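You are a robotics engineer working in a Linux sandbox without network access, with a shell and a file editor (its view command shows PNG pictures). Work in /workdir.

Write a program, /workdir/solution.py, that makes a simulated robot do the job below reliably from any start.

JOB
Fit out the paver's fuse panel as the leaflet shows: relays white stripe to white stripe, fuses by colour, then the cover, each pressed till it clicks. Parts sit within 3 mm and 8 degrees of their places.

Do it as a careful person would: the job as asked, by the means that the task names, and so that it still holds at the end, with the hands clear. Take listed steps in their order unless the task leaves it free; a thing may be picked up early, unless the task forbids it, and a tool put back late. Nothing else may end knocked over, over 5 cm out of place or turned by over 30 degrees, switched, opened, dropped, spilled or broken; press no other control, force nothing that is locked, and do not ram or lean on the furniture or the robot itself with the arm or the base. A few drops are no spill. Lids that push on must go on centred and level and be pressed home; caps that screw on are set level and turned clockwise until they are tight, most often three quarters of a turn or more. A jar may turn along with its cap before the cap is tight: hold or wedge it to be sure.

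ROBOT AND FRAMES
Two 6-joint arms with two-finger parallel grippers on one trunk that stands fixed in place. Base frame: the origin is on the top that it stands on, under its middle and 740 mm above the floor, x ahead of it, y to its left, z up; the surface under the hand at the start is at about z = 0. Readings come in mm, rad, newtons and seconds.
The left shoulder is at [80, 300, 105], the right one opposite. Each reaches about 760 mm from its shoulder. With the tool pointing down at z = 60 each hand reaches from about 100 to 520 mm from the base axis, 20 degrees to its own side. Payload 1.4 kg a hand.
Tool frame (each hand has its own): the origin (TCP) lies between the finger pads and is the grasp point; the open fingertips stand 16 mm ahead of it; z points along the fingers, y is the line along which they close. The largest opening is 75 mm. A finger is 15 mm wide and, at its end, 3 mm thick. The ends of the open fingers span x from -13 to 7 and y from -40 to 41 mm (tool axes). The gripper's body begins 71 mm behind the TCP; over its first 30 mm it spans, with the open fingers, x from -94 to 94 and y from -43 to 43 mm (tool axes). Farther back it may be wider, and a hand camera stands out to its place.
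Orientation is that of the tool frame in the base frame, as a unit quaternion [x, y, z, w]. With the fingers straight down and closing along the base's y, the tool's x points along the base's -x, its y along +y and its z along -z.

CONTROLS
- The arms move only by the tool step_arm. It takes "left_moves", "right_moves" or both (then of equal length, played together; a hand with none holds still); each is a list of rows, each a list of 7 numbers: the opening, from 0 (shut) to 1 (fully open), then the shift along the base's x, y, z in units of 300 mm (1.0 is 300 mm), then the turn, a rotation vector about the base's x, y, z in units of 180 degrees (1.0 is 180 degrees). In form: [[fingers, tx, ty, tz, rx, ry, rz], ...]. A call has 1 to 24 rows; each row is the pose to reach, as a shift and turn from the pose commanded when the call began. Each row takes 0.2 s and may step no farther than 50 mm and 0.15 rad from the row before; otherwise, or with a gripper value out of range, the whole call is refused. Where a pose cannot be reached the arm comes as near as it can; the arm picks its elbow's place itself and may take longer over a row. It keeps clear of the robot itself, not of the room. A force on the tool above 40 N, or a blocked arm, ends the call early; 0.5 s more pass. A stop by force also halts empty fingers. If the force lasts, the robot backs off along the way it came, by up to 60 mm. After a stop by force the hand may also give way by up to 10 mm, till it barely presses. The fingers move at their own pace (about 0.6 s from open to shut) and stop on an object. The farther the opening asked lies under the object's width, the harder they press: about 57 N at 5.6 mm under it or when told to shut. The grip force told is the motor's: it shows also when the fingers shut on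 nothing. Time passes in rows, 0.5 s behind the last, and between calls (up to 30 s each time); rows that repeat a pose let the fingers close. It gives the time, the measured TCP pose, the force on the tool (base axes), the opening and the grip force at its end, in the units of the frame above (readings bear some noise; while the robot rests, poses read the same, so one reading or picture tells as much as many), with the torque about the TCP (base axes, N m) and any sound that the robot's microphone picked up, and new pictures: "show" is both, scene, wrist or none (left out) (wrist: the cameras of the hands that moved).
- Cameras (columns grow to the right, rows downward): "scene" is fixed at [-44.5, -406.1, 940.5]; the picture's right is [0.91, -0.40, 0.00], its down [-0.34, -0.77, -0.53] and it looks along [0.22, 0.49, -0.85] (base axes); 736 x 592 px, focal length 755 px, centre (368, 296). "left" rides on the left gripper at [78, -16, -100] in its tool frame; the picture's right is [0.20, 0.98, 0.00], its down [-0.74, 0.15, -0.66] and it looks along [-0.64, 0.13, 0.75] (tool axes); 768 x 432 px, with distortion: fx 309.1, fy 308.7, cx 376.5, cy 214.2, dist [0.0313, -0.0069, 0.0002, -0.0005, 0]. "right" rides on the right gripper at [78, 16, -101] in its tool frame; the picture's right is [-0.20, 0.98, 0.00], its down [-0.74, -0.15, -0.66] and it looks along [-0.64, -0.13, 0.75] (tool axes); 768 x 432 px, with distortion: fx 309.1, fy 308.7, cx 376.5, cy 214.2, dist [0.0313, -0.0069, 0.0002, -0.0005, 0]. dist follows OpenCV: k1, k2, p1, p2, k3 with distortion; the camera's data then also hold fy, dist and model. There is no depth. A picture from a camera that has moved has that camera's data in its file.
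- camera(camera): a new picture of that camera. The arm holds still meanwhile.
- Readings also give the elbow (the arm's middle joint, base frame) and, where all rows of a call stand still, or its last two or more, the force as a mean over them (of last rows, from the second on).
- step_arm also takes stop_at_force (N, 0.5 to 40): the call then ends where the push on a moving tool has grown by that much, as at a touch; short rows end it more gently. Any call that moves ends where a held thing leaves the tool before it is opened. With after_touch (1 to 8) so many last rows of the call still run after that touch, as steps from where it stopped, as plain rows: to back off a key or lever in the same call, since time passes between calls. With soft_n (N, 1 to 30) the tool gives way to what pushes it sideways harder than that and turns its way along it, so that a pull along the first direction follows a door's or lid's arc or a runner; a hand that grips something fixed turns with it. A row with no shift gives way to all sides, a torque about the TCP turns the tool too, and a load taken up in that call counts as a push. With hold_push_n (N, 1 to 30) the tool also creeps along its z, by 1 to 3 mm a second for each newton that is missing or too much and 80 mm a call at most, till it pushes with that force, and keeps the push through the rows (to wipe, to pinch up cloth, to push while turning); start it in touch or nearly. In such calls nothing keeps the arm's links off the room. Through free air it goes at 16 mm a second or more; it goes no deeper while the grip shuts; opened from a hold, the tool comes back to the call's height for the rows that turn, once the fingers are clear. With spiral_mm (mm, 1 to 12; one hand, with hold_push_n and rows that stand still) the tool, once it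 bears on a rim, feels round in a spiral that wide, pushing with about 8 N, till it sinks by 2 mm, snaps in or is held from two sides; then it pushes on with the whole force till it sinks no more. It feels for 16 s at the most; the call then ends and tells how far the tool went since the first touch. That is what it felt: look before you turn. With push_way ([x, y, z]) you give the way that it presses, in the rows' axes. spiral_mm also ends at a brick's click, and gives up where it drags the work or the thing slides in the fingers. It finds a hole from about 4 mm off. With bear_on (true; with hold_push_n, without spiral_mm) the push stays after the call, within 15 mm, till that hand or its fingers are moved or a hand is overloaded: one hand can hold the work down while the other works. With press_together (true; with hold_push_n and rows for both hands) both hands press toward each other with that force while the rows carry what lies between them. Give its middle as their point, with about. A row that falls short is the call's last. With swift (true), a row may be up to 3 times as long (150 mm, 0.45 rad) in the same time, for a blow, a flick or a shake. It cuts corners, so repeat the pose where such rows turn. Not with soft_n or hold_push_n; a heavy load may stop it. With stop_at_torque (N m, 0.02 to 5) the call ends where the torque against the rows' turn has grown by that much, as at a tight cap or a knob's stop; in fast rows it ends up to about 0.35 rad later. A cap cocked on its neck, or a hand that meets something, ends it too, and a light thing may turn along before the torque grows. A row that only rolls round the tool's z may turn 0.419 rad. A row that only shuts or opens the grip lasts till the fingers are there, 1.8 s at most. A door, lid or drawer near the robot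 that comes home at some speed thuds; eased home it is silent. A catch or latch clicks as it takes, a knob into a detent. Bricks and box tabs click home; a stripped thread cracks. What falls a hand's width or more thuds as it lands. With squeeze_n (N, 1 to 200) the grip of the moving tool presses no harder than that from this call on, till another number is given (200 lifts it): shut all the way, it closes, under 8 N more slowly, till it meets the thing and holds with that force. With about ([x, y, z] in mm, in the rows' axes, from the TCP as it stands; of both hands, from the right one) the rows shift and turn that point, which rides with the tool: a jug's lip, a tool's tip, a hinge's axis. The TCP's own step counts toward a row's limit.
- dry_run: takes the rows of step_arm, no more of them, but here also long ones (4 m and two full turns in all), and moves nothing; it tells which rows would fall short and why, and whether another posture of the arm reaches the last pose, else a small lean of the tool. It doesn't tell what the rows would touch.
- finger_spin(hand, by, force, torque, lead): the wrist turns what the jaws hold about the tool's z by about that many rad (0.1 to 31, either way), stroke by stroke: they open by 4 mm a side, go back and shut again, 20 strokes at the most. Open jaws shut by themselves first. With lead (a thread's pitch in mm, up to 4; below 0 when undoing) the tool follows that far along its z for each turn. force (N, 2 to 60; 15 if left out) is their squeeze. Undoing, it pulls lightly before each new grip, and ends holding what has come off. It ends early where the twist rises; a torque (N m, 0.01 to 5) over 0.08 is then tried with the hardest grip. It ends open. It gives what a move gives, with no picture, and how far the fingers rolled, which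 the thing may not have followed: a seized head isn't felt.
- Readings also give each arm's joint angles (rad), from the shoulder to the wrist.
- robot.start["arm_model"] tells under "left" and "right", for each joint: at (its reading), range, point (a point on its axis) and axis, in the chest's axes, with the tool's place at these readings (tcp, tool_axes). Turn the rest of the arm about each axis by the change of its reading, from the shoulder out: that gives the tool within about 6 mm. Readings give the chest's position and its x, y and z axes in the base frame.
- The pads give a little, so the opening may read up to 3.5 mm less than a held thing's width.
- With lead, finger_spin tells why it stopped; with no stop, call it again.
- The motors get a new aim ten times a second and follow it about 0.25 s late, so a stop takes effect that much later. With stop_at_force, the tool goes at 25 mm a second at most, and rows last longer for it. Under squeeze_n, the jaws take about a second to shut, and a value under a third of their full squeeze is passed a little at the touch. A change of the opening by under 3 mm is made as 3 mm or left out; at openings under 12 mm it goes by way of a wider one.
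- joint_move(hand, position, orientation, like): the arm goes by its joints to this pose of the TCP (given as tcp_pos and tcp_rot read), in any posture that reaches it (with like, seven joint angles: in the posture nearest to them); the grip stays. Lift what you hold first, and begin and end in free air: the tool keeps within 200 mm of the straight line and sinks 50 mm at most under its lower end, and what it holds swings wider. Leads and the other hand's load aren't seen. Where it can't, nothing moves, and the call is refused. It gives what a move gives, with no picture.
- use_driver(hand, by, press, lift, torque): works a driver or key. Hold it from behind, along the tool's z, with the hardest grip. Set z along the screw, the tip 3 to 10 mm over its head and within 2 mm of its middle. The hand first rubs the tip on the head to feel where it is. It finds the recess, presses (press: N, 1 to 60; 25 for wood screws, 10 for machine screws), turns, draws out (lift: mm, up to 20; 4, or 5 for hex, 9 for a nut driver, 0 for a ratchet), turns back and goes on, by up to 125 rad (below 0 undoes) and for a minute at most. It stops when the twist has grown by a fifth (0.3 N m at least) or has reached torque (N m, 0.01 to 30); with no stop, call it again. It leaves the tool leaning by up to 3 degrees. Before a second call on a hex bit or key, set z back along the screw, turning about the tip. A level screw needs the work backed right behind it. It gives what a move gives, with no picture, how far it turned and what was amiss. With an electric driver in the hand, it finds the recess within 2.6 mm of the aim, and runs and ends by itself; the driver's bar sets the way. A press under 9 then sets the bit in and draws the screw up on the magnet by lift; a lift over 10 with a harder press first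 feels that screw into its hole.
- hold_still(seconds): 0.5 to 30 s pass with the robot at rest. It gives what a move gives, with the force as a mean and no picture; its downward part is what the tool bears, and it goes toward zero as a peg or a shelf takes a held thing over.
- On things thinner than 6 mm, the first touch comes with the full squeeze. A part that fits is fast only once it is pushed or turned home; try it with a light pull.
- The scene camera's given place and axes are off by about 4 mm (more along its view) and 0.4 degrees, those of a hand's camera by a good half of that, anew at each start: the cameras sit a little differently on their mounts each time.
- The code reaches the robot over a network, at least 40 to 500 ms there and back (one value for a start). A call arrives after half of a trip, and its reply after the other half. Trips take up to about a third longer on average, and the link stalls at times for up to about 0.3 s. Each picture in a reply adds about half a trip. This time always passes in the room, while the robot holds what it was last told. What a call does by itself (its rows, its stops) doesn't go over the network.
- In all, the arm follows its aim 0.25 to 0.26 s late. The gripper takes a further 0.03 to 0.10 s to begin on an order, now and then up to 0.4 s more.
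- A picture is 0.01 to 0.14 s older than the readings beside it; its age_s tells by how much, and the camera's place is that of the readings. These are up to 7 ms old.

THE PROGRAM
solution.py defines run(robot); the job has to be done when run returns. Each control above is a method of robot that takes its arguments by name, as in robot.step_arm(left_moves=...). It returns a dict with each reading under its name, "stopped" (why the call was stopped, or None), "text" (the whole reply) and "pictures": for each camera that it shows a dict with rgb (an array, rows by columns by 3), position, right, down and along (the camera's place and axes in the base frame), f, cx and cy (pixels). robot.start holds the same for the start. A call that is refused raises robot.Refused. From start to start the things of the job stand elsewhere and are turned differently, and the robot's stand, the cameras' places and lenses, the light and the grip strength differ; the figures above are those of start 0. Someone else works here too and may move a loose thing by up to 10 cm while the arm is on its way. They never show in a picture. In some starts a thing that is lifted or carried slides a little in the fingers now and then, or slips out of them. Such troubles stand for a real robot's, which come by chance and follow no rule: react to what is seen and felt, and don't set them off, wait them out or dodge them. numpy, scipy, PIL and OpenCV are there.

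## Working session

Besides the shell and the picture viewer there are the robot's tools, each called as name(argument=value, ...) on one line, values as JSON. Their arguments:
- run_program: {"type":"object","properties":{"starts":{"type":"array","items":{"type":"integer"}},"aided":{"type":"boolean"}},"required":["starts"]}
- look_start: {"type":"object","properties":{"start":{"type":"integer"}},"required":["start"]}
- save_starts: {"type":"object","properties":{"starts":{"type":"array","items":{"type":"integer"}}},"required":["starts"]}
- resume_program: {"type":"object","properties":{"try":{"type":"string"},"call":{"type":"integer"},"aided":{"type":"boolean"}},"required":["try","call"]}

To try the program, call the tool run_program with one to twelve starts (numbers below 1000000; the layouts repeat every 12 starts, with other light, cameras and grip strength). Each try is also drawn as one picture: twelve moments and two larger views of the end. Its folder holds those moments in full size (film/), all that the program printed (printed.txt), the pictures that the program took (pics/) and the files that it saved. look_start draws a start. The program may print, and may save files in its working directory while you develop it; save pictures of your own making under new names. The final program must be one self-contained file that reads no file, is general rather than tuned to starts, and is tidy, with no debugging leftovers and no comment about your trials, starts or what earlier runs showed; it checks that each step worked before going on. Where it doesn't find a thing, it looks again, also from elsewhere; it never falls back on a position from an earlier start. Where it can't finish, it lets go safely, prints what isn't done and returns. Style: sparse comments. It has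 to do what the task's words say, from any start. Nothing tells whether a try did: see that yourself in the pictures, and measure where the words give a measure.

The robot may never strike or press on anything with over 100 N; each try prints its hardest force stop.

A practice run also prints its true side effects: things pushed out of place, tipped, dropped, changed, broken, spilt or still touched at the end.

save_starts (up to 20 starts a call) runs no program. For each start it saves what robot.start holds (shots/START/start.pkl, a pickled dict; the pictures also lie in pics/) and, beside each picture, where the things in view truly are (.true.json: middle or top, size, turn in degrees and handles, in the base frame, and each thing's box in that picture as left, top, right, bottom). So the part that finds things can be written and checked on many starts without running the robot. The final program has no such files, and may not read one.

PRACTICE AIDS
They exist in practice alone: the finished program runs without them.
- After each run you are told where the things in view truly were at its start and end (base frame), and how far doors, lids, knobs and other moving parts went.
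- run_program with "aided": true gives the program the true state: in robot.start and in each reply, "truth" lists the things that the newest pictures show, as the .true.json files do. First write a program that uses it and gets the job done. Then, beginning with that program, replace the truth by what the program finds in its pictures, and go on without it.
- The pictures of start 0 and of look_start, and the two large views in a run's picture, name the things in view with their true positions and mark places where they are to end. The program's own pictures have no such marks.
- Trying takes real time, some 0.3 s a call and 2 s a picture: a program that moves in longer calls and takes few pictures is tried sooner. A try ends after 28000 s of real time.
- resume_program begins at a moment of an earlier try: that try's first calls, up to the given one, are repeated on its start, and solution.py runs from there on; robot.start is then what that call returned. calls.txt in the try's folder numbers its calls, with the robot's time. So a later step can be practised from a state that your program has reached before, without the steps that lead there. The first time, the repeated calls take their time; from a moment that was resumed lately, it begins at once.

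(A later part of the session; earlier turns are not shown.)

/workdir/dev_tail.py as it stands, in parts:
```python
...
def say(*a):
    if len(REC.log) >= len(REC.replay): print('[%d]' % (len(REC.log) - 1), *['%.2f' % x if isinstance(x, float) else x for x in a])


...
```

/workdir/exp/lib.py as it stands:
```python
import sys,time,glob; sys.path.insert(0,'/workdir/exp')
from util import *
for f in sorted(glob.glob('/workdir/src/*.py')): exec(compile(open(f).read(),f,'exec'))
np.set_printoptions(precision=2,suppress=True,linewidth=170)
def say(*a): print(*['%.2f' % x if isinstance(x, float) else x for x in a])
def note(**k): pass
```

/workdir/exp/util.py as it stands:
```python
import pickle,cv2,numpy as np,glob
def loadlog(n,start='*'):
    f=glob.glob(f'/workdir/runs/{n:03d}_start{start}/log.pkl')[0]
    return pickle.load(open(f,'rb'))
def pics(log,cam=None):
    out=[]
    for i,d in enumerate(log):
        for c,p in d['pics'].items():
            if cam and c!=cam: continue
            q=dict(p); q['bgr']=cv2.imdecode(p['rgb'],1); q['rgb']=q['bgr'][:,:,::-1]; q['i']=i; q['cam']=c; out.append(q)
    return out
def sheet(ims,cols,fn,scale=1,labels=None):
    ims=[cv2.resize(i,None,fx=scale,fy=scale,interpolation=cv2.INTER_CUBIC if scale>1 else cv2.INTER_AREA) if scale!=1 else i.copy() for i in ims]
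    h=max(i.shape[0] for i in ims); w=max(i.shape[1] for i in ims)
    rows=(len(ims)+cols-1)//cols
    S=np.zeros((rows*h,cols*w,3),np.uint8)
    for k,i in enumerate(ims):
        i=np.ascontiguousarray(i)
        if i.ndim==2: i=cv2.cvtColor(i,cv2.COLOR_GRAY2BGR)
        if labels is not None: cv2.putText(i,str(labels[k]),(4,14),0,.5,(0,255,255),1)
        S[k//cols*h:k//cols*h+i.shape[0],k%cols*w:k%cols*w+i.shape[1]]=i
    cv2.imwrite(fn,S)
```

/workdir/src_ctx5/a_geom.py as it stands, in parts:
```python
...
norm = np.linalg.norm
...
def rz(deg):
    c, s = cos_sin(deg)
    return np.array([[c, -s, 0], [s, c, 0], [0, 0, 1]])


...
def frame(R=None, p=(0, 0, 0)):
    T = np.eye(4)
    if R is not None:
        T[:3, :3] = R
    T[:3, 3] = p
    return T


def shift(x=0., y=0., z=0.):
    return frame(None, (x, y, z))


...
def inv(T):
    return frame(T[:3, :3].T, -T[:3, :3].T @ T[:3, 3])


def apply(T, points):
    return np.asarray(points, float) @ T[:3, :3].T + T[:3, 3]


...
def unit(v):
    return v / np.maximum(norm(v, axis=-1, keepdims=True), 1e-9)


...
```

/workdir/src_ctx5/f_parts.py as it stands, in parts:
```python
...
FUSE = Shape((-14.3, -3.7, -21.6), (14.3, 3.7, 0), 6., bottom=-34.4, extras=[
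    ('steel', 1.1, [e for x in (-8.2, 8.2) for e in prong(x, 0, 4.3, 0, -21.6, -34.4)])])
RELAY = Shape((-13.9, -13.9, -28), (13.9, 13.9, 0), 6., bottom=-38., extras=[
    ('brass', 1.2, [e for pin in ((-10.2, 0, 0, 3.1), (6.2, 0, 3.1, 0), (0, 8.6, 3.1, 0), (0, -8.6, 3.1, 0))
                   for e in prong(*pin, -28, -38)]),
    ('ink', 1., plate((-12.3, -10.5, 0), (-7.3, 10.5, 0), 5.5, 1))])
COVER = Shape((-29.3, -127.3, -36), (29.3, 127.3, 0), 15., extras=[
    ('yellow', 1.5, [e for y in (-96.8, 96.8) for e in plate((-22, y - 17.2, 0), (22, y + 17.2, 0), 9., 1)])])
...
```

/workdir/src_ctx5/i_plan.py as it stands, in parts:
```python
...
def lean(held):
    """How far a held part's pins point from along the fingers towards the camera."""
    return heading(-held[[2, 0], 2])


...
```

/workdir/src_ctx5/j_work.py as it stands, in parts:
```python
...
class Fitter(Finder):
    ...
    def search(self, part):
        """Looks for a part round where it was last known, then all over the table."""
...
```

View /workdir/v/a.png

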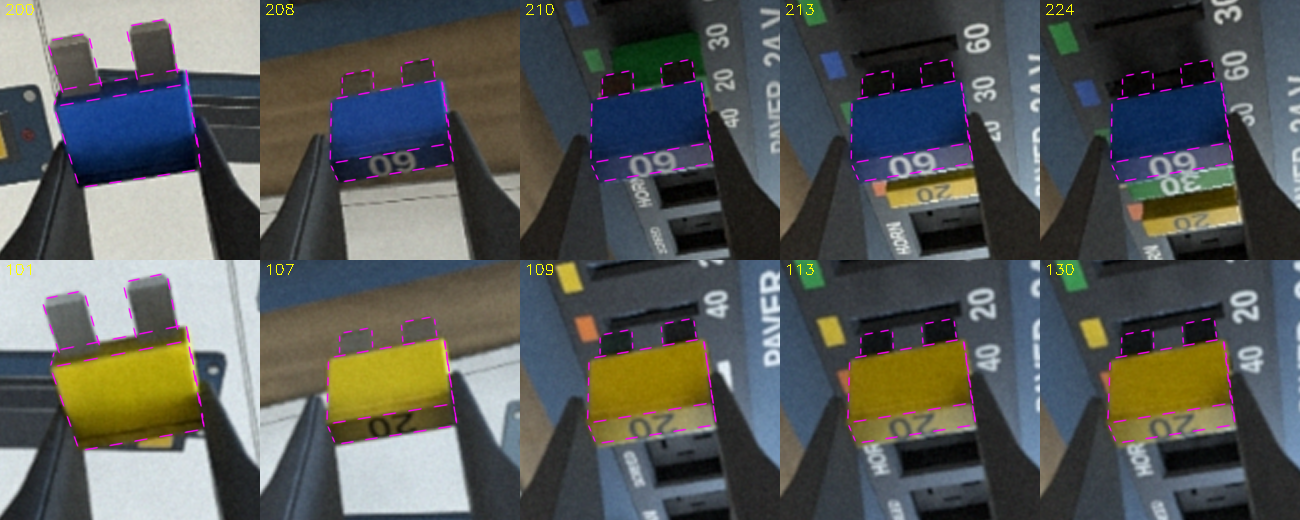

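```bash
cd /workdir && cat > exp/y2.py <<'E'
exec(open('/workdir/exp/lib.py').read())
KNOWN={0:shift(330,150),4:shift(330,150),6:shift(330,150),1:shift(330,50),2:shift(330,50),7:shift(330,50),8:shift(330,50),9:shift(330,0),10:shift(330,-50),11:shift(330,-50),3:frame(rz(-45),(410,155,0)),5:frame(rz(45),(410,-155,0))}
def records(n,st):
    log=loadlog(n,st); W=KNOWN[st%12]; out=[]
    for i,d in enumerate(log):
        N=d['notes']
        if 'hand' in N and 'fit' in N:
            name,pose=N['fit']; shape={'fuse':FUSE,'relay':RELAY,'cover':COVER}[name.split()[-1]]
            c=apply(pose,(0,0,shape.bottom/2))
            ts=[t for t in d.get('truth') or [] if t['name'].endswith(name)]
            if not ts: continue
            t=min(ts,key=lambda t:norm(apply(inv(W),t['centre'])-c))
            H=inv(N['hand'])
            out.append(dict(i=i,name=name,shape=shape,est=H@pose,before=N['before'],c=apply(H@inv(W),t['centre']),eye=(H@N['pose'])[:3,3],hand=N['hand'],t=t))
    return out
if sys.argv[0].endswith('y2.py'):
  for st in (36,37,38,39,40,42,43,44,45,46,47):
    for r in records(19,st):
        m=(0,0,r['shape'].bottom/2); ray=unit(r['c']-r['eye']); side=unit(np.cross((0,1,0),ray))
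        e=apply(r['est'],m)-r['c']; b=apply(r['before'],m)-r['c']
        head=r['c']-r['est'][:3,:3]@m
        kind='pivot' if abs(lean(r['before'])-10)<.01 else ''
        print(st,r['i'],r['name'][:6].ljust(6),'lean %4.0f->%4.0f'%(lean(r['before']),lean(r['est'])),'true head',head.round(1),'est depth %5.1f side %4.1f | prior depth %5.1f side %5.1f'%(e@ray,e@side,b@ray,b@side),kind)
E
python3 exp/y2.py | awk 'NR<=130'; grep -h "push.*snap" runs/019*/say.txt | awk '{print $3}' | sort -n | uniq -c
```

```text
36 105 yellow lean  105-> 109 true head [-3.8 -0.4 17.8] est depth   1.3 side -0.0 | prior depth  -1.9 side  -0.0 
36 116 yellow lean   10->  23 true head [-5.8  0.1 12.4] est depth  -1.3 side  0.7 | prior depth  -2.5 side   1.8 pivot
36 118 yellow lean   23->  23 true head [-5.4  0.7 12.6] est depth   0.4 side -0.1 | prior depth  -1.4 side   0.2 
36 123 yellow lean   23->  23 true head [-5.3 -0.3 11.9] est depth   1.3 side  0.2 | prior depth   1.3 side   0.2 
36 151 green  lean   88->  62 true head [ 2.4 16.8 12.5] est depth   1.2 side  0.5 | prior depth   0.7 side   0.1 
36 174 green  lean   90->  88 true head [-4.5 -0.4 14.1] est depth  -0.5 side  0.0 | prior depth  -1.7 side   0.1 
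36 189 green  lean   10->  15 true head [-4.2 -0.2 12. ] est depth  -1.0 side -0.3 | prior depth  -3.3 side   0.7 pivot
36 191 green  lean   15->  15 true head [-3.8  0.2 11.2] est depth   0.3 side -0.4 | prior depth  -0.2 side  -0.3 
36 195 green  lean   15->  15 true head [-4.4  0.  11.6] est depth  -0.4 side  0.0 | prior depth  -0.4 side   0.0 
36 219 blue f lean   14->  13 true head [-1.7 -0.2  7.4] est depth   1.3 side  1.3 | prior depth   0.5 side   0.6 
36 223 blue f lean   13->  15 true head [-1.3 -0.8  8.3] est depth   0.4 side  0.5 | prior depth   1.3 side   0.0 
37 119 yellow lean  105-> 102 true head [-3.7  1.  13.4] est depth  -0.3 side  0.8 | prior depth  -0.7 side   0.8 
37 126 yellow lean   10->  11 true head [-5.5 -0.3 10.9] est depth  -0.0 side  1.3 | prior depth  -4.2 side   3.5 pivot
37 128 yellow lean   11->  10 true head [-3.3  0.6 12. ] est depth   1.4 side -0.7 | prior depth   0.1 side  -0.9 
37 131 yellow lean   10->  10 true head [-4.7  0.5 11.5] est depth   0.9 side  0.7 | prior depth   1.2 side   0.7 
37 170 green  lean   90->  89 true head [-5.3  0.1 11.3] est depth  -0.8 side  0.9 | prior depth  -3.0 side   0.2 
37 177 green  lean   10->  14 true head [-3.   0.3 10.4] est depth  -0.6 side -0.3 | prior depth  -3.8 side  -0.5 pivot
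37 179 green  lean   14->  15 true head [-3.3 -0.4 11. ] est depth  -0.6 side -0.5 | prior depth  -1.0 side  -0.7 
37 185 green  lean   15->  17 true head [-4.3  0.2  9.5] est depth   1.3 side  1.1 | prior depth   0.5 side   0.9 
37 215 blue f lean   90->  88 true head [-2.9  0.4 12.1] est depth   0.7 side  0.7 | prior depth   0.8 side  -0.4 
37 222 blue f lean   10->   9 true head [-2.4 -0.7 11. ] est depth   1.8 side  0.6 | prior depth  -2.3 side   1.7 pivot
37 224 blue f lean    9->   8 true head [-1.1 -0.1 11.7] est depth   2.8 side -0.8 | prior depth   1.8 side  -0.7 
37 227 blue f lean    8->  13 true head [-3.  -0.5 11.2] est depth   3.2 side  0.4 | prior depth   3.2 side   0.1 
38 100 yellow lean   89-> 102 true head [-0.1 10.3 15.6] est depth   0.3 side -0.2 | prior depth   1.0 side  -0.1 
38 102 yellow lean  102-> 112 true head [-0.6 11.1 15.7] est depth  -0.6 side  0.1 | prior depth  -0.0 side   0.1 
38 117 yellow lean   90->  89 true head [-6.2 -1.  13.9] est depth   0.7 side  0.7 | prior depth  -1.4 side   1.0 
38 123 yellow lean   10->  16 true head [-5.3  0.2 11. ] est depth  -0.5 side  0.2 | prior depth  -3.2 side   1.5 pivot
38 125 yellow lean   16->  16 true head [-5.6 -0.  11. ] est depth   0.1 side  0.3 | prior depth  -0.7 side   0.5 
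38 129 yellow lean   16->  16 true head [-5.9  0.1 10.6] est depth   0.5 side  0.8 | prior depth   0.3 side   0.8 
38 164 green  lean   90->  89 true head [-6.3 -0.8 12.4] est depth  -1.1 side  0.7 | prior depth  -2.3 side   1.6 
38 171 green  lean   10->  16 true head [-6.   0.2  9.8] est depth   1.4 side -0.4 | prior depth  -4.6 side   1.7 pivot
38 173 green  lean   16->  15 true head [-5.5  0.2  9.9] est depth  -1.1 side -0.3 | prior depth   1.2 side  -0.7 
38 178 green  lean   15->  16 true head [-6.2 -0.2  9.8] est depth  -0.7 side  0.2 | prior depth  -1.1 side   0.1 
39 117 yellow lean   90->  90 true head [-1.6  0.4 13.3] est depth   1.1 side -0.7 | prior depth   1.2 side  -2.0 
39 123 yellow lean   10->  13 true head [-1.3  0.3 12.4] est depth  -0.8 side  0.1 | prior depth  -1.5 side  -0.4 pivot
39 125 yellow lean   13->  12 true head [-1.6  0.  11.9] est depth   1.8 side  0.6 | prior depth  -0.5 side   0.8 
39 129 yellow lean   12->  13 true head [-1.2 -0.4 12. ] est depth   2.3 side  0.1 | prior depth   2.1 side   0.0 
39 136 yellow lean   13->  12 true head [-1.2 -0.3 12. ] est depth   1.8 side  0.1 | prior depth   2.0 side   0.3 
39 140 yellow lean   12->  13 true head [-1.4  0.1 11.4] est depth   2.7 side  0.5 | prior depth   2.3 side   0.4 
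39 163 green  lean    2-> -45 true head [ -1.8 -17.9  12.5] est depth   3.0 side  0.2 | prior depth   0.1 side   0.4 
39 182 green  lean   90->  89 true head [-4.8  0.8 11.9] est depth   0.4 side  0.5 | prior depth  -0.9 side   0.7 
39 190 green  lean   10->  20 true head [-3.7 -0.2 10.2] est depth  -0.2 side  0.4 | prior depth  -1.6 side  -0.5 pivot
39 192 green  lean   20->  23 true head [-4.9  0.2 10.7] est depth  -0.4 side  0.5 | prior depth  -0.6 side   0.6 
39 195 green  lean   23->  24 true head [-4.8  0.3 10.5] est depth   0.5 side  0.5 | prior depth   0.0 side   0.4 
39 274 blue f lean   75->  78 true head [-2.8  0.9 15.2] est depth   0.6 side -0.3 | prior depth   0.3 side  -0.7 
39 281 blue f lean   10->  15 true head [-3.2  0.1 13.2] est depth   2.7 side -0.5 | prior depth  -0.1 side   0.9 pivot
39 283 blue f lean   15->  13 true head [-3.5 -0.2 12.5] est depth   3.0 side  0.5 | prior depth   2.7 side   0.5 
39 287 blue f lean   13->  14 true head [-3.4  0.2 12.8] est depth   2.3 side  0.3 | prior depth   2.9 side   0.1 
40 129 yellow lean  -60-> -60 true head [10.   0.2 10.4] est depth  -0.5 side  0.3 | prior depth  -1.3 side  -0.0 
40 155 yellow lean   90->  89 true head [-4.9 -0.7 12.3] est depth   0.8 side  1.6 | prior depth  -0.4 side   0.5 
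40 166 yellow lean   10->  17 true head [-4.3  0.1 11.8] est depth   1.4 side  0.6 | prior depth  -2.6 side   0.8 pivot
40 168 yellow lean   17->  16 true head [-3.5 -0.1 11.5] est depth   1.1 side  0.1 | prior depth   1.9 side   0.2 
40 171 yellow lean   16->  16 true head [-3.5  0.4 11.5] est depth   0.5 side -0.3 | prior depth   1.0 side   0.0 
40 210 green  lean  -88-> -87 true head [17.4 -0.6 14.9] est depth   3.6 side  0.2 | prior depth   2.3 side  -2.2 
40 234 green  lean   90->  89 true head [-4.7 -0.6 13.1] est depth   0.7 side  1.0 | prior depth  -0.5 side   0.7 
40 243 green  lean   10->  55 true head [-4.7  0.3 11.9] est depth   1.3 side  0.6 | prior depth   7.2 side  -3.5 pivot
40 245 green  lean   55->  55 true head [-4.5  0.1 12. ] est depth   3.0 side  0.1 | prior depth   1.3 side   0.3 
40 252 green  lean   10->   6 true head [-4.   0.1 12. ] est depth   0.9 side  0.1 | prior depth  -0.2 side   2.1 pivot
40 254 green  lean    6->   6 true head [-3.2 -0.1 11.4] est depth   1.0 side -0.3 | prior depth   2.0 side  -0.3 
40 257 green  lean    6->  -3 true head [-0.7  0.2 11.6] est depth  -0.3 side -2.5 | prior depth   0.6 side  -0.2 
40 266 green  lean   -3->   3 true head [-2.7 -0.3 11.5] est depth  -2.6 side -0.7 | prior depth  -0.1 side  -2.4 
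40 270 green  lean    3->  -3 true head [-0.6 -0.1 11.5] est depth   2.1 side -2.7 | prior depth  -2.7 side  -0.7 
40 273 green  lean   -3->   5 true head [-4.6  0.6 11.9] est depth  -2.2 side  0.8 | prior depth   1.1 side  -1.7 
40 277 green  lean    5->  -3 true head [-1.  -0.1 11.2] est depth  -1.3 side -2.0 | prior depth  -1.1 side   0.3 
40 288 green  lean   -3->   8 true head [-5.2 -0.1 11.4] est depth  -3.0 side  1.3 | prior depth  -1.8 side  -1.4 
40 291 green  lean    8->   8 true head [-4.7  1.3 11.9] est depth   0.3 side  0.3 | prior depth  -3.2 side   0.6 
40 320 blue f lean  120-> 117 true head [-3.6  0.3 15.8] est depth   0.2 side  0.9 | prior depth  -1.9 side   0.8 
40 333 blue f lean   10->  90 true head [-3.5  0.4 15.2] est depth   1.5 side  0.4 | prior depth  14.4 side  -3.6 pivot
40 335 blue f lean   90->  89 true head [-4.9  0.  15. ] est depth   1.1 side  1.5 | prior depth   0.8 side   1.5 
40 346 blue f lean   10->  20 true head [-5.5  0.1 12.1] est depth   3.2 side  1.0 | prior depth  -0.2 side   2.5 pivot
40 348 blue f lean   20->  19 true head [-5.3 -0.1 12.8] est depth   1.5 side  0.6 | prior depth   2.5 side   0.7 
40 352 blue f lean   19-> -13 true head [ 5.1 -0.1 12.1] est depth   9.2 side  1.5 | prior depth   2.2 side  -0.2 
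40 357 blue f lean  -13->  21 true head [-6.9  0.6 13.5] est depth   2.7 side  1.2 | prior depth   7.4 side   3.0 
40 361 blue f lean   21->  19 true head [-5.   0.5 13.4] est depth   2.0 side  0.1 | prior depth   3.4 side  -0.2 
40 365 blue f lean   19->  17 true head [-4.4 -0.1 12.7] est depth   1.0 side  0.1 | prior depth   2.5 side   0.4 
42 99 yellow lean   89->  46 true head [-3.1 16.4 10.9] est depth   2.6 side  0.6 | prior depth   1.7 side   0.5 
42 116 yellow lean   90->  89 true head [-3.6 -0.8 13.3] est depth   0.0 side -0.3 | prior depth  -1.2 side  -0.6 
42 125 yellow lean   10->  20 true head [-3.6 -0.5 11.3] est depth  -0.6 side  0.8 | prior depth  -1.4 side  -0.4 pivot
42 127 yellow lean   20->  21 true head [-3.6  0.8 11.2] est depth   0.8 side  0.6 | prior depth  -0.5 side   0.7 
42 130 yellow lean   21->  21 true head [-3.4  0.1 11.5] est depth   0.5 side  0.3 | prior depth   0.8 side   0.2 
42 151 green  lean   90->  89 true head [-3.7 -0.2 13.4] est depth   0.0 side -0.5 | prior depth  -0.7 side  -1.1 
42 160 green  lean   10->  17 true head [-4.3 -0.2 12.5] est depth  -1.1 side  0.3 | prior depth  -3.8 side  -0.0 pivot
42 162 green  lean   17->  16 true head [-4.2  0.5 11.9] est depth  -0.5 side  0.6 | prior depth  -0.8 side   0.7 
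42 165 green  lean   16->  17 true head [-4.4  0.1 12. ] est depth  -0.5 side  0.6 | prior depth  -0.3 side   0.5 
42 210 blue f lean  105-> 105 true head [-2.4 -0.5 15.6] est depth  -0.1 side -0.6 | prior depth   0.5 side  -1.0 
42 223 blue f lean   10->  18 true head [-5.2 -0.3 13.7] est depth   1.4 side -0.1 | prior depth  -4.0 side   1.2 pivot
42 225 blue f lean   18->  16 true head [-4.8  0.  13.6] est depth   0.6 side -0.1 | prior depth   1.1 side   0.1 
42 228 blue f lean   16->  17 true head [-5.7  0.4 13.3] est depth  -2.2 side  1.1 | prior depth   0.5 side   0.6 
43 108 yellow lean  -88-> -91 true head [10.2  0.  12.2] est depth  -0.4 side  0.8 | prior depth  -0.6 side   0.5 
43 132 yellow lean   90->  88 true head [-4.6  1.  12.1] est depth   1.3 side  0.5 | prior depth  -0.4 side   0.6 
43 139 yellow lean   10->  17 true head [-5.5  0.6 10.9] est depth   0.2 side  1.3 | prior depth  -3.2 side   1.7 pivot
43 141 yellow lean   17->  15 true head [-4.4  0.  10.5] est depth   1.6 side  0.4 | prior depth   0.9 side   0.8 
43 145 yellow lean   15->  15 true head [-4.2  0.2 11.4] est depth   0.3 side -0.1 | prior depth   1.0 side  -0.2 
43 173 green  lean   90->  88 true head [-5.6  0.5 12.2] est depth   0.3 side  1.1 | prior depth  -1.8 side   1.0 
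43 179 green  lean   10->  17 true head [-5.  -0.2 11.1] est depth   0.1 side  0.6 | prior depth  -3.5 side   0.9 pivot
43 181 green  lean   17->  15 true head [-4.5  0.4 10.9] est depth  -1.0 side  0.6 | prior depth   0.0 side   0.6 
43 184 green  lean   15->  16 true head [-4.   0.2 11.3] est depth  -0.1 side  0.0 | prior depth  -0.8 side  -0.1 
43 220 blue f lean   79->  81 true head [-4.7  0.1 14. ] est depth   1.0 side  0.1 | prior depth  -3.2 side  -1.8 
43 226 blue f lean   10->  12 true head [-5.7  0.1 11.4] est depth   2.0 side  0.6 | prior depth  -2.6 side   3.2 pivot
43 228 blue f lean   12->  14 true head [-5.5  0.2 12.4] est depth   1.3 side -0.1 | prior depth   1.6 side  -0.4 
43 234 blue f lean   14->  13 true head [-5.6 -0.4 11.7] est depth   2.7 side  0.7 | prior depth   1.7 side   0.4 
43 249 blue f lean   13->  14 true head [-4.4 -0.5 11.6] est depth   3.8 side -0.4 | prior depth   3.5 side  -0.4 
43 253 blue f lean   14->  14 true head [-5.6 -0.2 12.5] est depth   2.9 side  0.1 | prior depth   2.4 side   0.1 
44 105 yellow lean   90->  88 true head [-4.   0.5 13.3] est depth   1.0 side  0.0 | prior depth  -0.5 side  -0.6 
44 113 yellow lean   10->  10 true head [-4.4  0.  11.3] est depth  -2.6 side  0.7 | prior depth  -3.6 side   2.3 pivot
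44 115 yellow lean   10->  10 true head [-3.7  0.3 11.5] est depth  -1.0 side -0.2 | prior depth  -2.4 side   0.1 
44 119 yellow lean   10->  10 true head [-3.9 -0.1 10.8] est depth   0.0 side  0.3 | prior depth  -0.5 side   0.3 
44 145 green  lean  105-> 104 true head [-17.9   0.2  19.1] est depth   2.2 side  0.2 | prior depth   0.4 side   0.3 
44 166 green  lean   90->  88 true head [-4.7 -0.  12.7] est depth   1.0 side -0.0 | prior depth  -0.7 side   0.0 
44 172 green  lean   10->   9 true head [-5.4 -0.4 10.7] est depth  -0.8 side  1.0 | prior depth  -5.1 side   2.9 pivot
44 174 green  lean    9->   8 true head [-4.1  0.3 11.1] est depth  -1.3 side -0.1 | prior depth  -0.5 side  -0.1 
44 178 green  lean    8->   8 true head [-3.9 -0.4 11.3] est depth  -1.2 side -0.4 | prior depth  -1.3 side  -0.4 
44 212 blue f lean   90->  88 true head [-3.3  1.1 13.2] est depth   1.7 side  0.2 | prior depth   0.3 side  -0.3 
44 218 blue f lean   10->  13 true head [-4.4 -0.1 12.3] est depth   2.9 side  0.3 | prior depth  -2.9 side   1.9 pivot
44 220 blue f lean   13->  11 true head [-3.7 -0.3 11.4] est depth   3.7 side  0.5 | prior depth   3.7 side   0.5 
44 224 blue f lean   11-> -12 true head [ 3.7 -0.3 11.4] est depth   5.1 side  0.8 | prior depth   3.9 side   0.0 
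44 229 blue f lean  -12->  -9 true head [ 1.6 -0.1 12.7] est depth  14.3 side  0.9 | prior depth   3.2 side   1.1 
44 231 blue f lean   -9->  -9 true head [ 1.9  0.2 12.8] est depth  14.5 side  0.5 | prior depth  14.4 side   0.5 
44 250 blue f lean  -90-> -88 true head [ 1.3  0.8 11.7] est depth   6.9 side  0.4 | prior depth   1.0 side   1.1 
44 252 blue f lean  -88-> -88 true head [ 1.1  0.1 11.4] est depth   7.2 side  0.7 | prior depth   6.9 side   0.7 
44 286 blue f lean   90->  90 true head [-5.5  0.2 12.8] est depth   1.3 side  0.6 | prior depth  -1.2 side   0.6 
44 292 blue f lean   10->  14 true head [-5.1  0.1 10.9] est depth   2.4 side -0.1 | prior depth  -3.9 side   1.6 pivot
45 101 yellow lean   90->  88 true head [-4.4  1.  12.3] est depth   0.7 side  0.8 | prior depth  -0.5 side   0.9 
45 107 yellow lean   10->  12 true head [-4.5 -0.2 11.6] est depth   0.0 side  0.6 | prior depth  -4.0 side   1.7 pivot
45 109 yellow lean   12->  11 true head [-3.6  0.6 11.7] est depth   2.1 side  0.1 | prior depth   0.3 side   0.0 
45 113 yellow lean   11->  11 true head [-3.7 -0.2 11.8] est depth   2.9 side  0.2 | prior depth   1.9 side   0.2 
45 126 yellow lean   11->  12 true head [-3.7 -0.1 11.6] est depth   3.7 side  0.3 | prior depth   3.2 side   0.3 
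45 130 yellow lean   12->  12 true head [-4.6  0.1 12. ] est depth   3.2 side  0.9 | prior depth   2.9 side   0.8 
45 142 yellow lean   12->  12 true head [-3.7  0.1 11.7] est depth   4.0 side  0.2 | prior depth   3.9 side   0.3 
45 181 yellow lean   89->  87 true head [-5.4  0.5 13.4] est depth   0.2 side  0.6 | prior depth  -3.9 side  -0.5 
      2 11
     10 14
      9 17
      7 20
```

```bash
cd /workdir && cat > exp/y3.py <<'E'
import re,sys,glob
for f in sorted(glob.glob('/workdir/runs/%03d_start*/say.txt'%int(sys.argv[1]))):
    seq=[];ez='';name=''
    for l in open(f):
        m=re.search(r'measure (\w+ ?\w*) .*err \[(.*?)\]',l)
        if m: ez=m.group(2).split(); name=m.group(1) if not seq else name; 
        if m and not seq: e0=ez
        m=re.search(r'push (\d+) \[(.*?)\] (.*)',l)
        if m: seq.append('%s:%.1f%s'%(m.group(1),float(m.group(2).split()[2])-float(e0[2] if ez else 0),'*' if 'snap' in m.group(3) else ''))
        if 'inserted' in l or 'pressed' in l: print(f[-10:-8],name[:8].ljust(8),str(e0 if ez else '').replace("'",''),' '.join(seq),l.split()[1:3]); seq=[]
E
python3 exp/y3.py 19
```

```text
36 yellow f [0.6, -0.9, -0.9] 4:8.8 8:5.1 11:3.0 14:-1.4* ['inserted', 'True']
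36 green fu [-0.1, 0.3, 0.3] 4:9.3 8:6.7 11:3.8 14:2.1 17:0.2 20:-4.2* ['inserted', 'True']
36 blue fus [0.6, 0.2, -0.6] 4:8.7 8:4.4 11:0.1 14:-1.9* ['inserted', 'True']
37 yellow f [0.4, 0.1, -1.1] 4:8.2 8:6.4 11:3.4 14:1.6 17:-2.9* ['inserted', 'True']
37 green fu [0.3, 0.2, -1.7] 4:9.4 8:3.7 11:-1.2* ['inserted', 'True']
37 blue fus [-0., 1.8, -2.7] 4:8.9 8:5.0 11:3.3 14:0.9 17:-3.0* ['inserted', 'True']
38 yellow f [0., 0.2, -0.9] 4:9.9 8:8.3 11:4.2 14:2.2 17:0.4 20:-4.2* ['inserted', 'True']
38 green fu [0., 0.7, 0.3] 4:9.3 8:4.8 11:2.8 14:0.9 17:-3.5* ['inserted', 'True']
39 yellow f [-0.3, 1.5, -1.7] 4:11.7 8:11.6 ['inserted', 'False']
39 yellow f [0., 1.5, -2.3] 4:9.8 8:5.5 11:3.6 14:-1.2* ['inserted', 'True']
39 green fu [0.2, 0.1, -0.7] 4:9.5 8:5.5 11:3.2 14:-0.8* ['inserted', 'True']
39 blue fus [0.1, 1.4, -1.9] 4:8.0 8:3.2 11:-0.6* ['inserted', 'True']
40 yellow f [0.3, -0.5, -0.1] 4:9.4 8:7.0 11:3.7 14:2.0 17:-2.4* ['inserted', 'True']
40 green fu [0.5, -1.8, 1.8] 4:11.0 8:10.5 ['inserted', 'False']
40 green fu [1.1, -0.8, 2.4] 4:11.9 8:11.4 ['inserted', 'False']
40 green fu [0.2, 0.1, -0.4] 4:9.6 8:4.6 11:2.2 14:-1.6* ['inserted', 'True']
40 blue fus [0.5, -0.6, -0.7] 4:8.9 8:5.3 11:3.5 14:1.7 17:-2.4* ['inserted', 'True']
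42 yellow f [0., -0.2, -0.6] 4:9.1 8:4.8 11:2.9 14:-1.2* ['inserted', 'True']
42 green fu [-0.2, 0.8, -0.1] 4:8.8 8:4.9 11:3.0 14:-0.8* ['inserted', 'True']
42 blue fus [-0.6, 2.3, 0.7] 4:9.5 8:7.3 11:4.4 14:3.1 17:0.5 20:-3.8* ['inserted', 'True']
43 yellow f [0.1, -0.3, -0.2] 4:9.5 8:7.1 11:4.0 14:2.8 17:1.0 20:-0.5 ['inserted', 'True']
43 green fu [-0.3, 0.1, 0.] 4:9.1 8:4.6 11:3.2 14:2.2 17:-2.4* ['inserted', 'True']
43 blue fus [-0.4, 1.5, -2.5] 4:12.0 8:11.1 11:10.8 14:10.4 17:9.1 20:7.9 ['inserted', 'False']
43 blue fus [-0., 2., -2.2] 4:10.3 8:7.4 11:4.1 14:2.2 17:-0.0 20:-5.1* ['inserted', 'True']
44 yellow f [-0., 0.2, -0.2] 4:9.0 8:5.2 11:3.0 14:-0.8* ['inserted', 'True']
44 green fu [0.5, 0.5, 1.2] 4:8.4 8:4.2 11:2.7 14:-1.7* ['inserted', 'True']
45 yellow f [0.1, 1.8, -2.3] 4:11.9 8:11.2 11:10.8 14:10.5 17:9.9 20:8.1 ['inserted', 'False']
45 yellow f [0.6, 1.5, -2.9] 4:11.6 8:11.4 11:10.9 14:10.8 17:10.0 20:8.3 ['inserted', 'False']
45 yellow f [0.6, 1.5, -2.9] 5:-0.9 10:-19.3 15:-21.0 20:-22.6 25:-26.2 29:-26.9 ['pressed', 'False']
45 yellow f [-0.7, 1.5, -2.3] 4:10.9 8:9.5 11:9.3 14:8.9 17:-1.4* ['inserted', 'True']
45 green fu [2.3, 3.9, 3.] 4:7.5 8:4.5 11:2.5 14:1.3 17:-0.5 20:-4.6* ['inserted', 'True']
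46 yellow f [0.1, 1.8, -2.7] 4:9.7 8:4.8 11:3.5 14:2.2 17:1.3 20:-3.1* ['inserted', 'True']
46 green fu [-0.4, -0.5, -0.3] 4:9.1 8:4.8 11:2.6 14:-1.9* ['inserted', 'True']
46 blue fus [0.5, 3.4, -3.8] 4:12.0 8:11.3 11:10.7 14:10.1 17:8.8 20:7.7 ['inserted', 'False']
46 blue fus [0.5, 3.4, -3.8] 5:1.7 10:-16.8 15:-19.2 20:-21.1 25:-24.1 29:-24.9 ['pressed', 'False']
47 yellow f [0.3, 0.1, -1.2] 4:9.2 8:5.2 11:3.9 14:0.2 17:-2.3* ['inserted', 'True']
47 green fu [-0.1, 0.8, -1.] 4:10.2 8:8.4 11:4.2 14:2.8 17:1.0 20:-3.4* ['inserted', 'True']
47 blue fus [0.5, 1.4, -2.3] 4:9.7 8:4.8 11:3.1 14:1.8 17:-2.3* ['inserted', 'True']
```

```bash
cd /workdir && cat exp/x3.py; awk -F'[][]' '$2>=197 || /^[a-z]/' runs/019_start38/say.txt | grep -v "way round" | cut -c1-160 | head -60; grep -E "push|inserted|==" runs/018_start0/say.txt | grep -A9 -E "(relay|cover) insert" | cut -c1-100 | head -70
```

```text
import sys,pickle,numpy as np,cv2,os
os.chdir('/tmp')
src=open('/workdir/runs/018_start0/solution.py').read().replace("RESUME = None","RESUME = ('/workdir/runs/018_start0/log.pkl', 1729)")
src=src.replace("        view.hide(apply(hand, hand_pieces(0)[2]), 2)\n","        view.hide(apply(hand, hand_pieces(0)[2]), 2)\n        note(hand=hand, before=before, pose=view.pose, swing=swing)\n")
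exec(src)
class R:
    class Refused(Exception): pass
    start=None
run(R())
[197] == blue fuse take right 4.59 [-303. -225.   17.] tilt 0 t=99
blue fuse: there is no clear way
[274] == blue fuse take left 5.46 [-299. -221.   17.] tilt 43 t=392
[284] recheck blue fuse 2.72 [0.82 0.36 1.  ] err [1.5 2.1 0.1] tilt 90/89
[296]   try blue fuse [-304. -228.    4.] 0.74
[296]   fit blue fuse [-307.23 -229.63    4.1 ] [-0.65 -0.76  0.  ] 2 0.80 0.97 0.36
[358] == blue fuse take left 5.32 [-299. -220.   17.] tilt 43 t=449
[370] recheck blue fuse 2.10 [0.84 0.33 1.  ] err [-0.4  2.2  0.1] tilt 90/89
[372] sight left reach 1.55 [ 0.63 -0.15 -2.    0.15 -0.28  0.09]
[376]   try blue fuse [-308. -224.    4.] 0.65
[376]   fit blue fuse [-307.04 -229.19    4.1 ] [-0.66 -0.75  0.  ] 2 0.80 0.71 0.41
blue fuse: there is no way to bring it to its place
[455]   try blue fuse [-304. -224.    4.] 0.59
[455]   fit blue fuse [-307.04 -229.5     4.1 ] [-0.66 -0.75  0.  ] 2 0.87 0.56 0.41
[526] == blue fuse take right 6.94 [-310. -219.   19.] tilt 24 t=496
blue fuse: there is no clear way
[124] == grey relay insert left 0.60 [ 0.04 99.71 54.98] 2.16
[135]   push 5 [-1.16  0.98  6.63  0.17  0.29  0.17] None
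[136]   push 10 [-0.96  1.16  5.    0.15  0.41  0.2 ] None
[137]   push 15 [-1.27 -0.8   3.22  0.16  0.4  -0.39] None
[138]   push 19 [-2.09  0.03  1.49  0.18  0.53 -0.23] None
[139]   push 23 [-3.62 -0.91 -3.33  0.28  1.03 -0.48] snap
[140] inserted True [-0.32  0.47 -0.27  0.33  0.4  -0.24]
[142] == brown relay take right 3.44 [-114.66   -8.87   20.26] 45.00
[158] == brown relay set_down right 2.52 [-222.95 -200.29   41.08] 41.20
[166] == brown relay take left 0.54 [-231.11 -199.73   39.  ] 0.00
[187] == brown relay insert left 0.20 [-0.24 62.46 57.71] 2.00
[205]   push 5 [-0.64  0.33  6.95 -0.    0.29 -0.17] None
[206]   push 10 [-0.97 -0.79  4.61 -0.02  0.37 -0.34] None
[207]   push 15 [-1.45 -0.63  3.32  0.05  0.49 -0.27] None
[208]   push 19 [-2.24 -0.48  1.18 -0.01  0.56 -0.24] None
[209]   push 23 [-2.96  1.   -3.08  0.17  0.92 -0.09] snap
[210] inserted True [-0.2   0.24  0.09  0.16  0.24 -0.18]
[212] == grey relay take right 3.08 [-196.42   11.72   20.26] 45.00
[223] == grey relay set_down right 2.63 [-209.32 -262.43   34.54] 45.11
[238] == grey relay take left 0.60 [-198.43 -260.8    39.  ] 0.00
--
[260] == grey relay insert left 0.87 [ 0.09 18.63 55.26] 0.41
[277]   push 5 [-2.9   1.31 11.31  0.24  0.39 -0.14] None
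[278]   push 10 [-3.17  2.27 10.66  0.34  0.53 -0.09] None
[279]   push 15 [-3.7   1.47 10.21  0.42  0.61 -0.31] None
[280]   push 19 [-5.42  3.6   7.76  0.58  1.06 -0.04] None
[281]   push 23 [-6.17  3.84  5.27  0.81  1.55 -0.09] None
[282]   push 27 [-6.26  3.47  4.7   0.88  1.56 -0.12] None
[283]   push 31 [-6.08  4.5   4.21  0.97  1.62  0.08] None
[285] inserted False [-1.82  0.94 11.67 -0.07  0.24 -0.01]
[293]   push 5 [-0.37  0.96  8.11  0.06  0.04 -0.16] None
--
[1492] == cover insert left 0.01 [ 0.15  2.42 61.63] 1.20
[1508]   push 4 [-6.91  3.42  7.68  0.54  1.5   0.19] None
[1509]   push 9 [-7.55  2.68  7.12  0.45  1.58  0.18] None
[1510]   push 13 [-7.19  3.4   6.6   0.48  1.7   0.24] None
[1511]   push 17 [-7.12  2.7   6.46  0.45  1.66  0.19] None
[1512]   push 21 [-9.2   2.98  4.94  0.59  2.01  0.02] None
[1513]   push 25 [-9.18  4.42  2.54  0.77  2.33  0.28] None
[1514]   push 29 [-10.     3.99   0.76   0.94   2.45   0.12] None
[1516] inserted False [-5.76  2.53  7.42  0.11  0.99  0.32]
[1531]   push 4 [ 0.26 -0.09  2.39 -0.06  0.12  0.1 ] None
--
[1549] == cover insert left 0.01 [-0.03  1.36 60.77] 0.31
[1562]   push 4 [ 0.3   0.66  2.91 -0.12  0.06  0.09] None
[1563]   push 9 [-0.39  0.22  1.24 -0.32  0.3   0.08] None
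[1564]   push 13 [-0.51 -0.51  0.73 -0.36  0.33 -0.02] None
[1565]   push 17 [-0.63 -0.12 -0.04 -0.34  0.45  0.08] None
[1566]   push 21 [-2.43  0.76 -1.7  -0.23  0.77  0.11] None
[1567]   push 25 [-2.65  1.07 -4.25 -0.03  1.11  0.11] None
[1568]   push 29 [-3.25  0.79 -5.17  0.07  1.22  0.14] None
[1570] inserted False [ 0.4   2.08  3.5  -0.56  0.75 -0.24]
[1572] == cover take left 0.01 [-0.  1. 60.] 0.00
[1582] == cover insert left 0.01 [-0.09  0.15 57.28] 0.32
[1596]   push 4 [ 0.93 -1.01  2.17 -0.28  0.04 -0.04] None
[1597]   push 9 [ 0.21 -1.59  0.69 -0.47  0.26  0.04] None
[1598]   push 13 [-0.09 -1.69  0.17 -0.5   0.32  0.02] None
[1599]   push 17 [-0.76 -1.83 -0.58 -0.45  0.47 -0.04] None
[1600]   push 21 [-1.75 -0.25 -1.96 -0.34  0.74  0.16] None
[1601]   push 25 [-2.16  0.15 -4.25 -0.05  1.08  0.09] None
[1602]   push 29 [-2.29  0.12 -5.28 -0.07  1.06  0.19] None
[1604] inserted False [ 1.38 -0.48  2.   -0.04  0.01  0.06]
[1606] == cover take left 0.01 [-0.  1. 60.] 0.00
[1616] == cover insert left 0.01 [ 0.03 -0.23 57.57] 0.13
[1629]   push 4 [ 0.4  -1.3   2.23 -0.25 -0.05 -0.22] None
[1630]   push 9 [ 0.15 -0.62  0.82 -0.45  0.21 -0.1 ] None
[1631]   push 13 [-0.01 -0.83  0.49 -0.49  0.24 -0.07] None
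[1632]   push 17 [-0.45 -1.18 -0.25 -0.46  0.37 -0.11] None
[1633]   push 21 [-1.81 -0.21 -1.59 -0.3   0.56 -0.06] None
[1634]   push 25 [-2.73 -0.14 -4.97  0.01  1.08 -0.11] None
```

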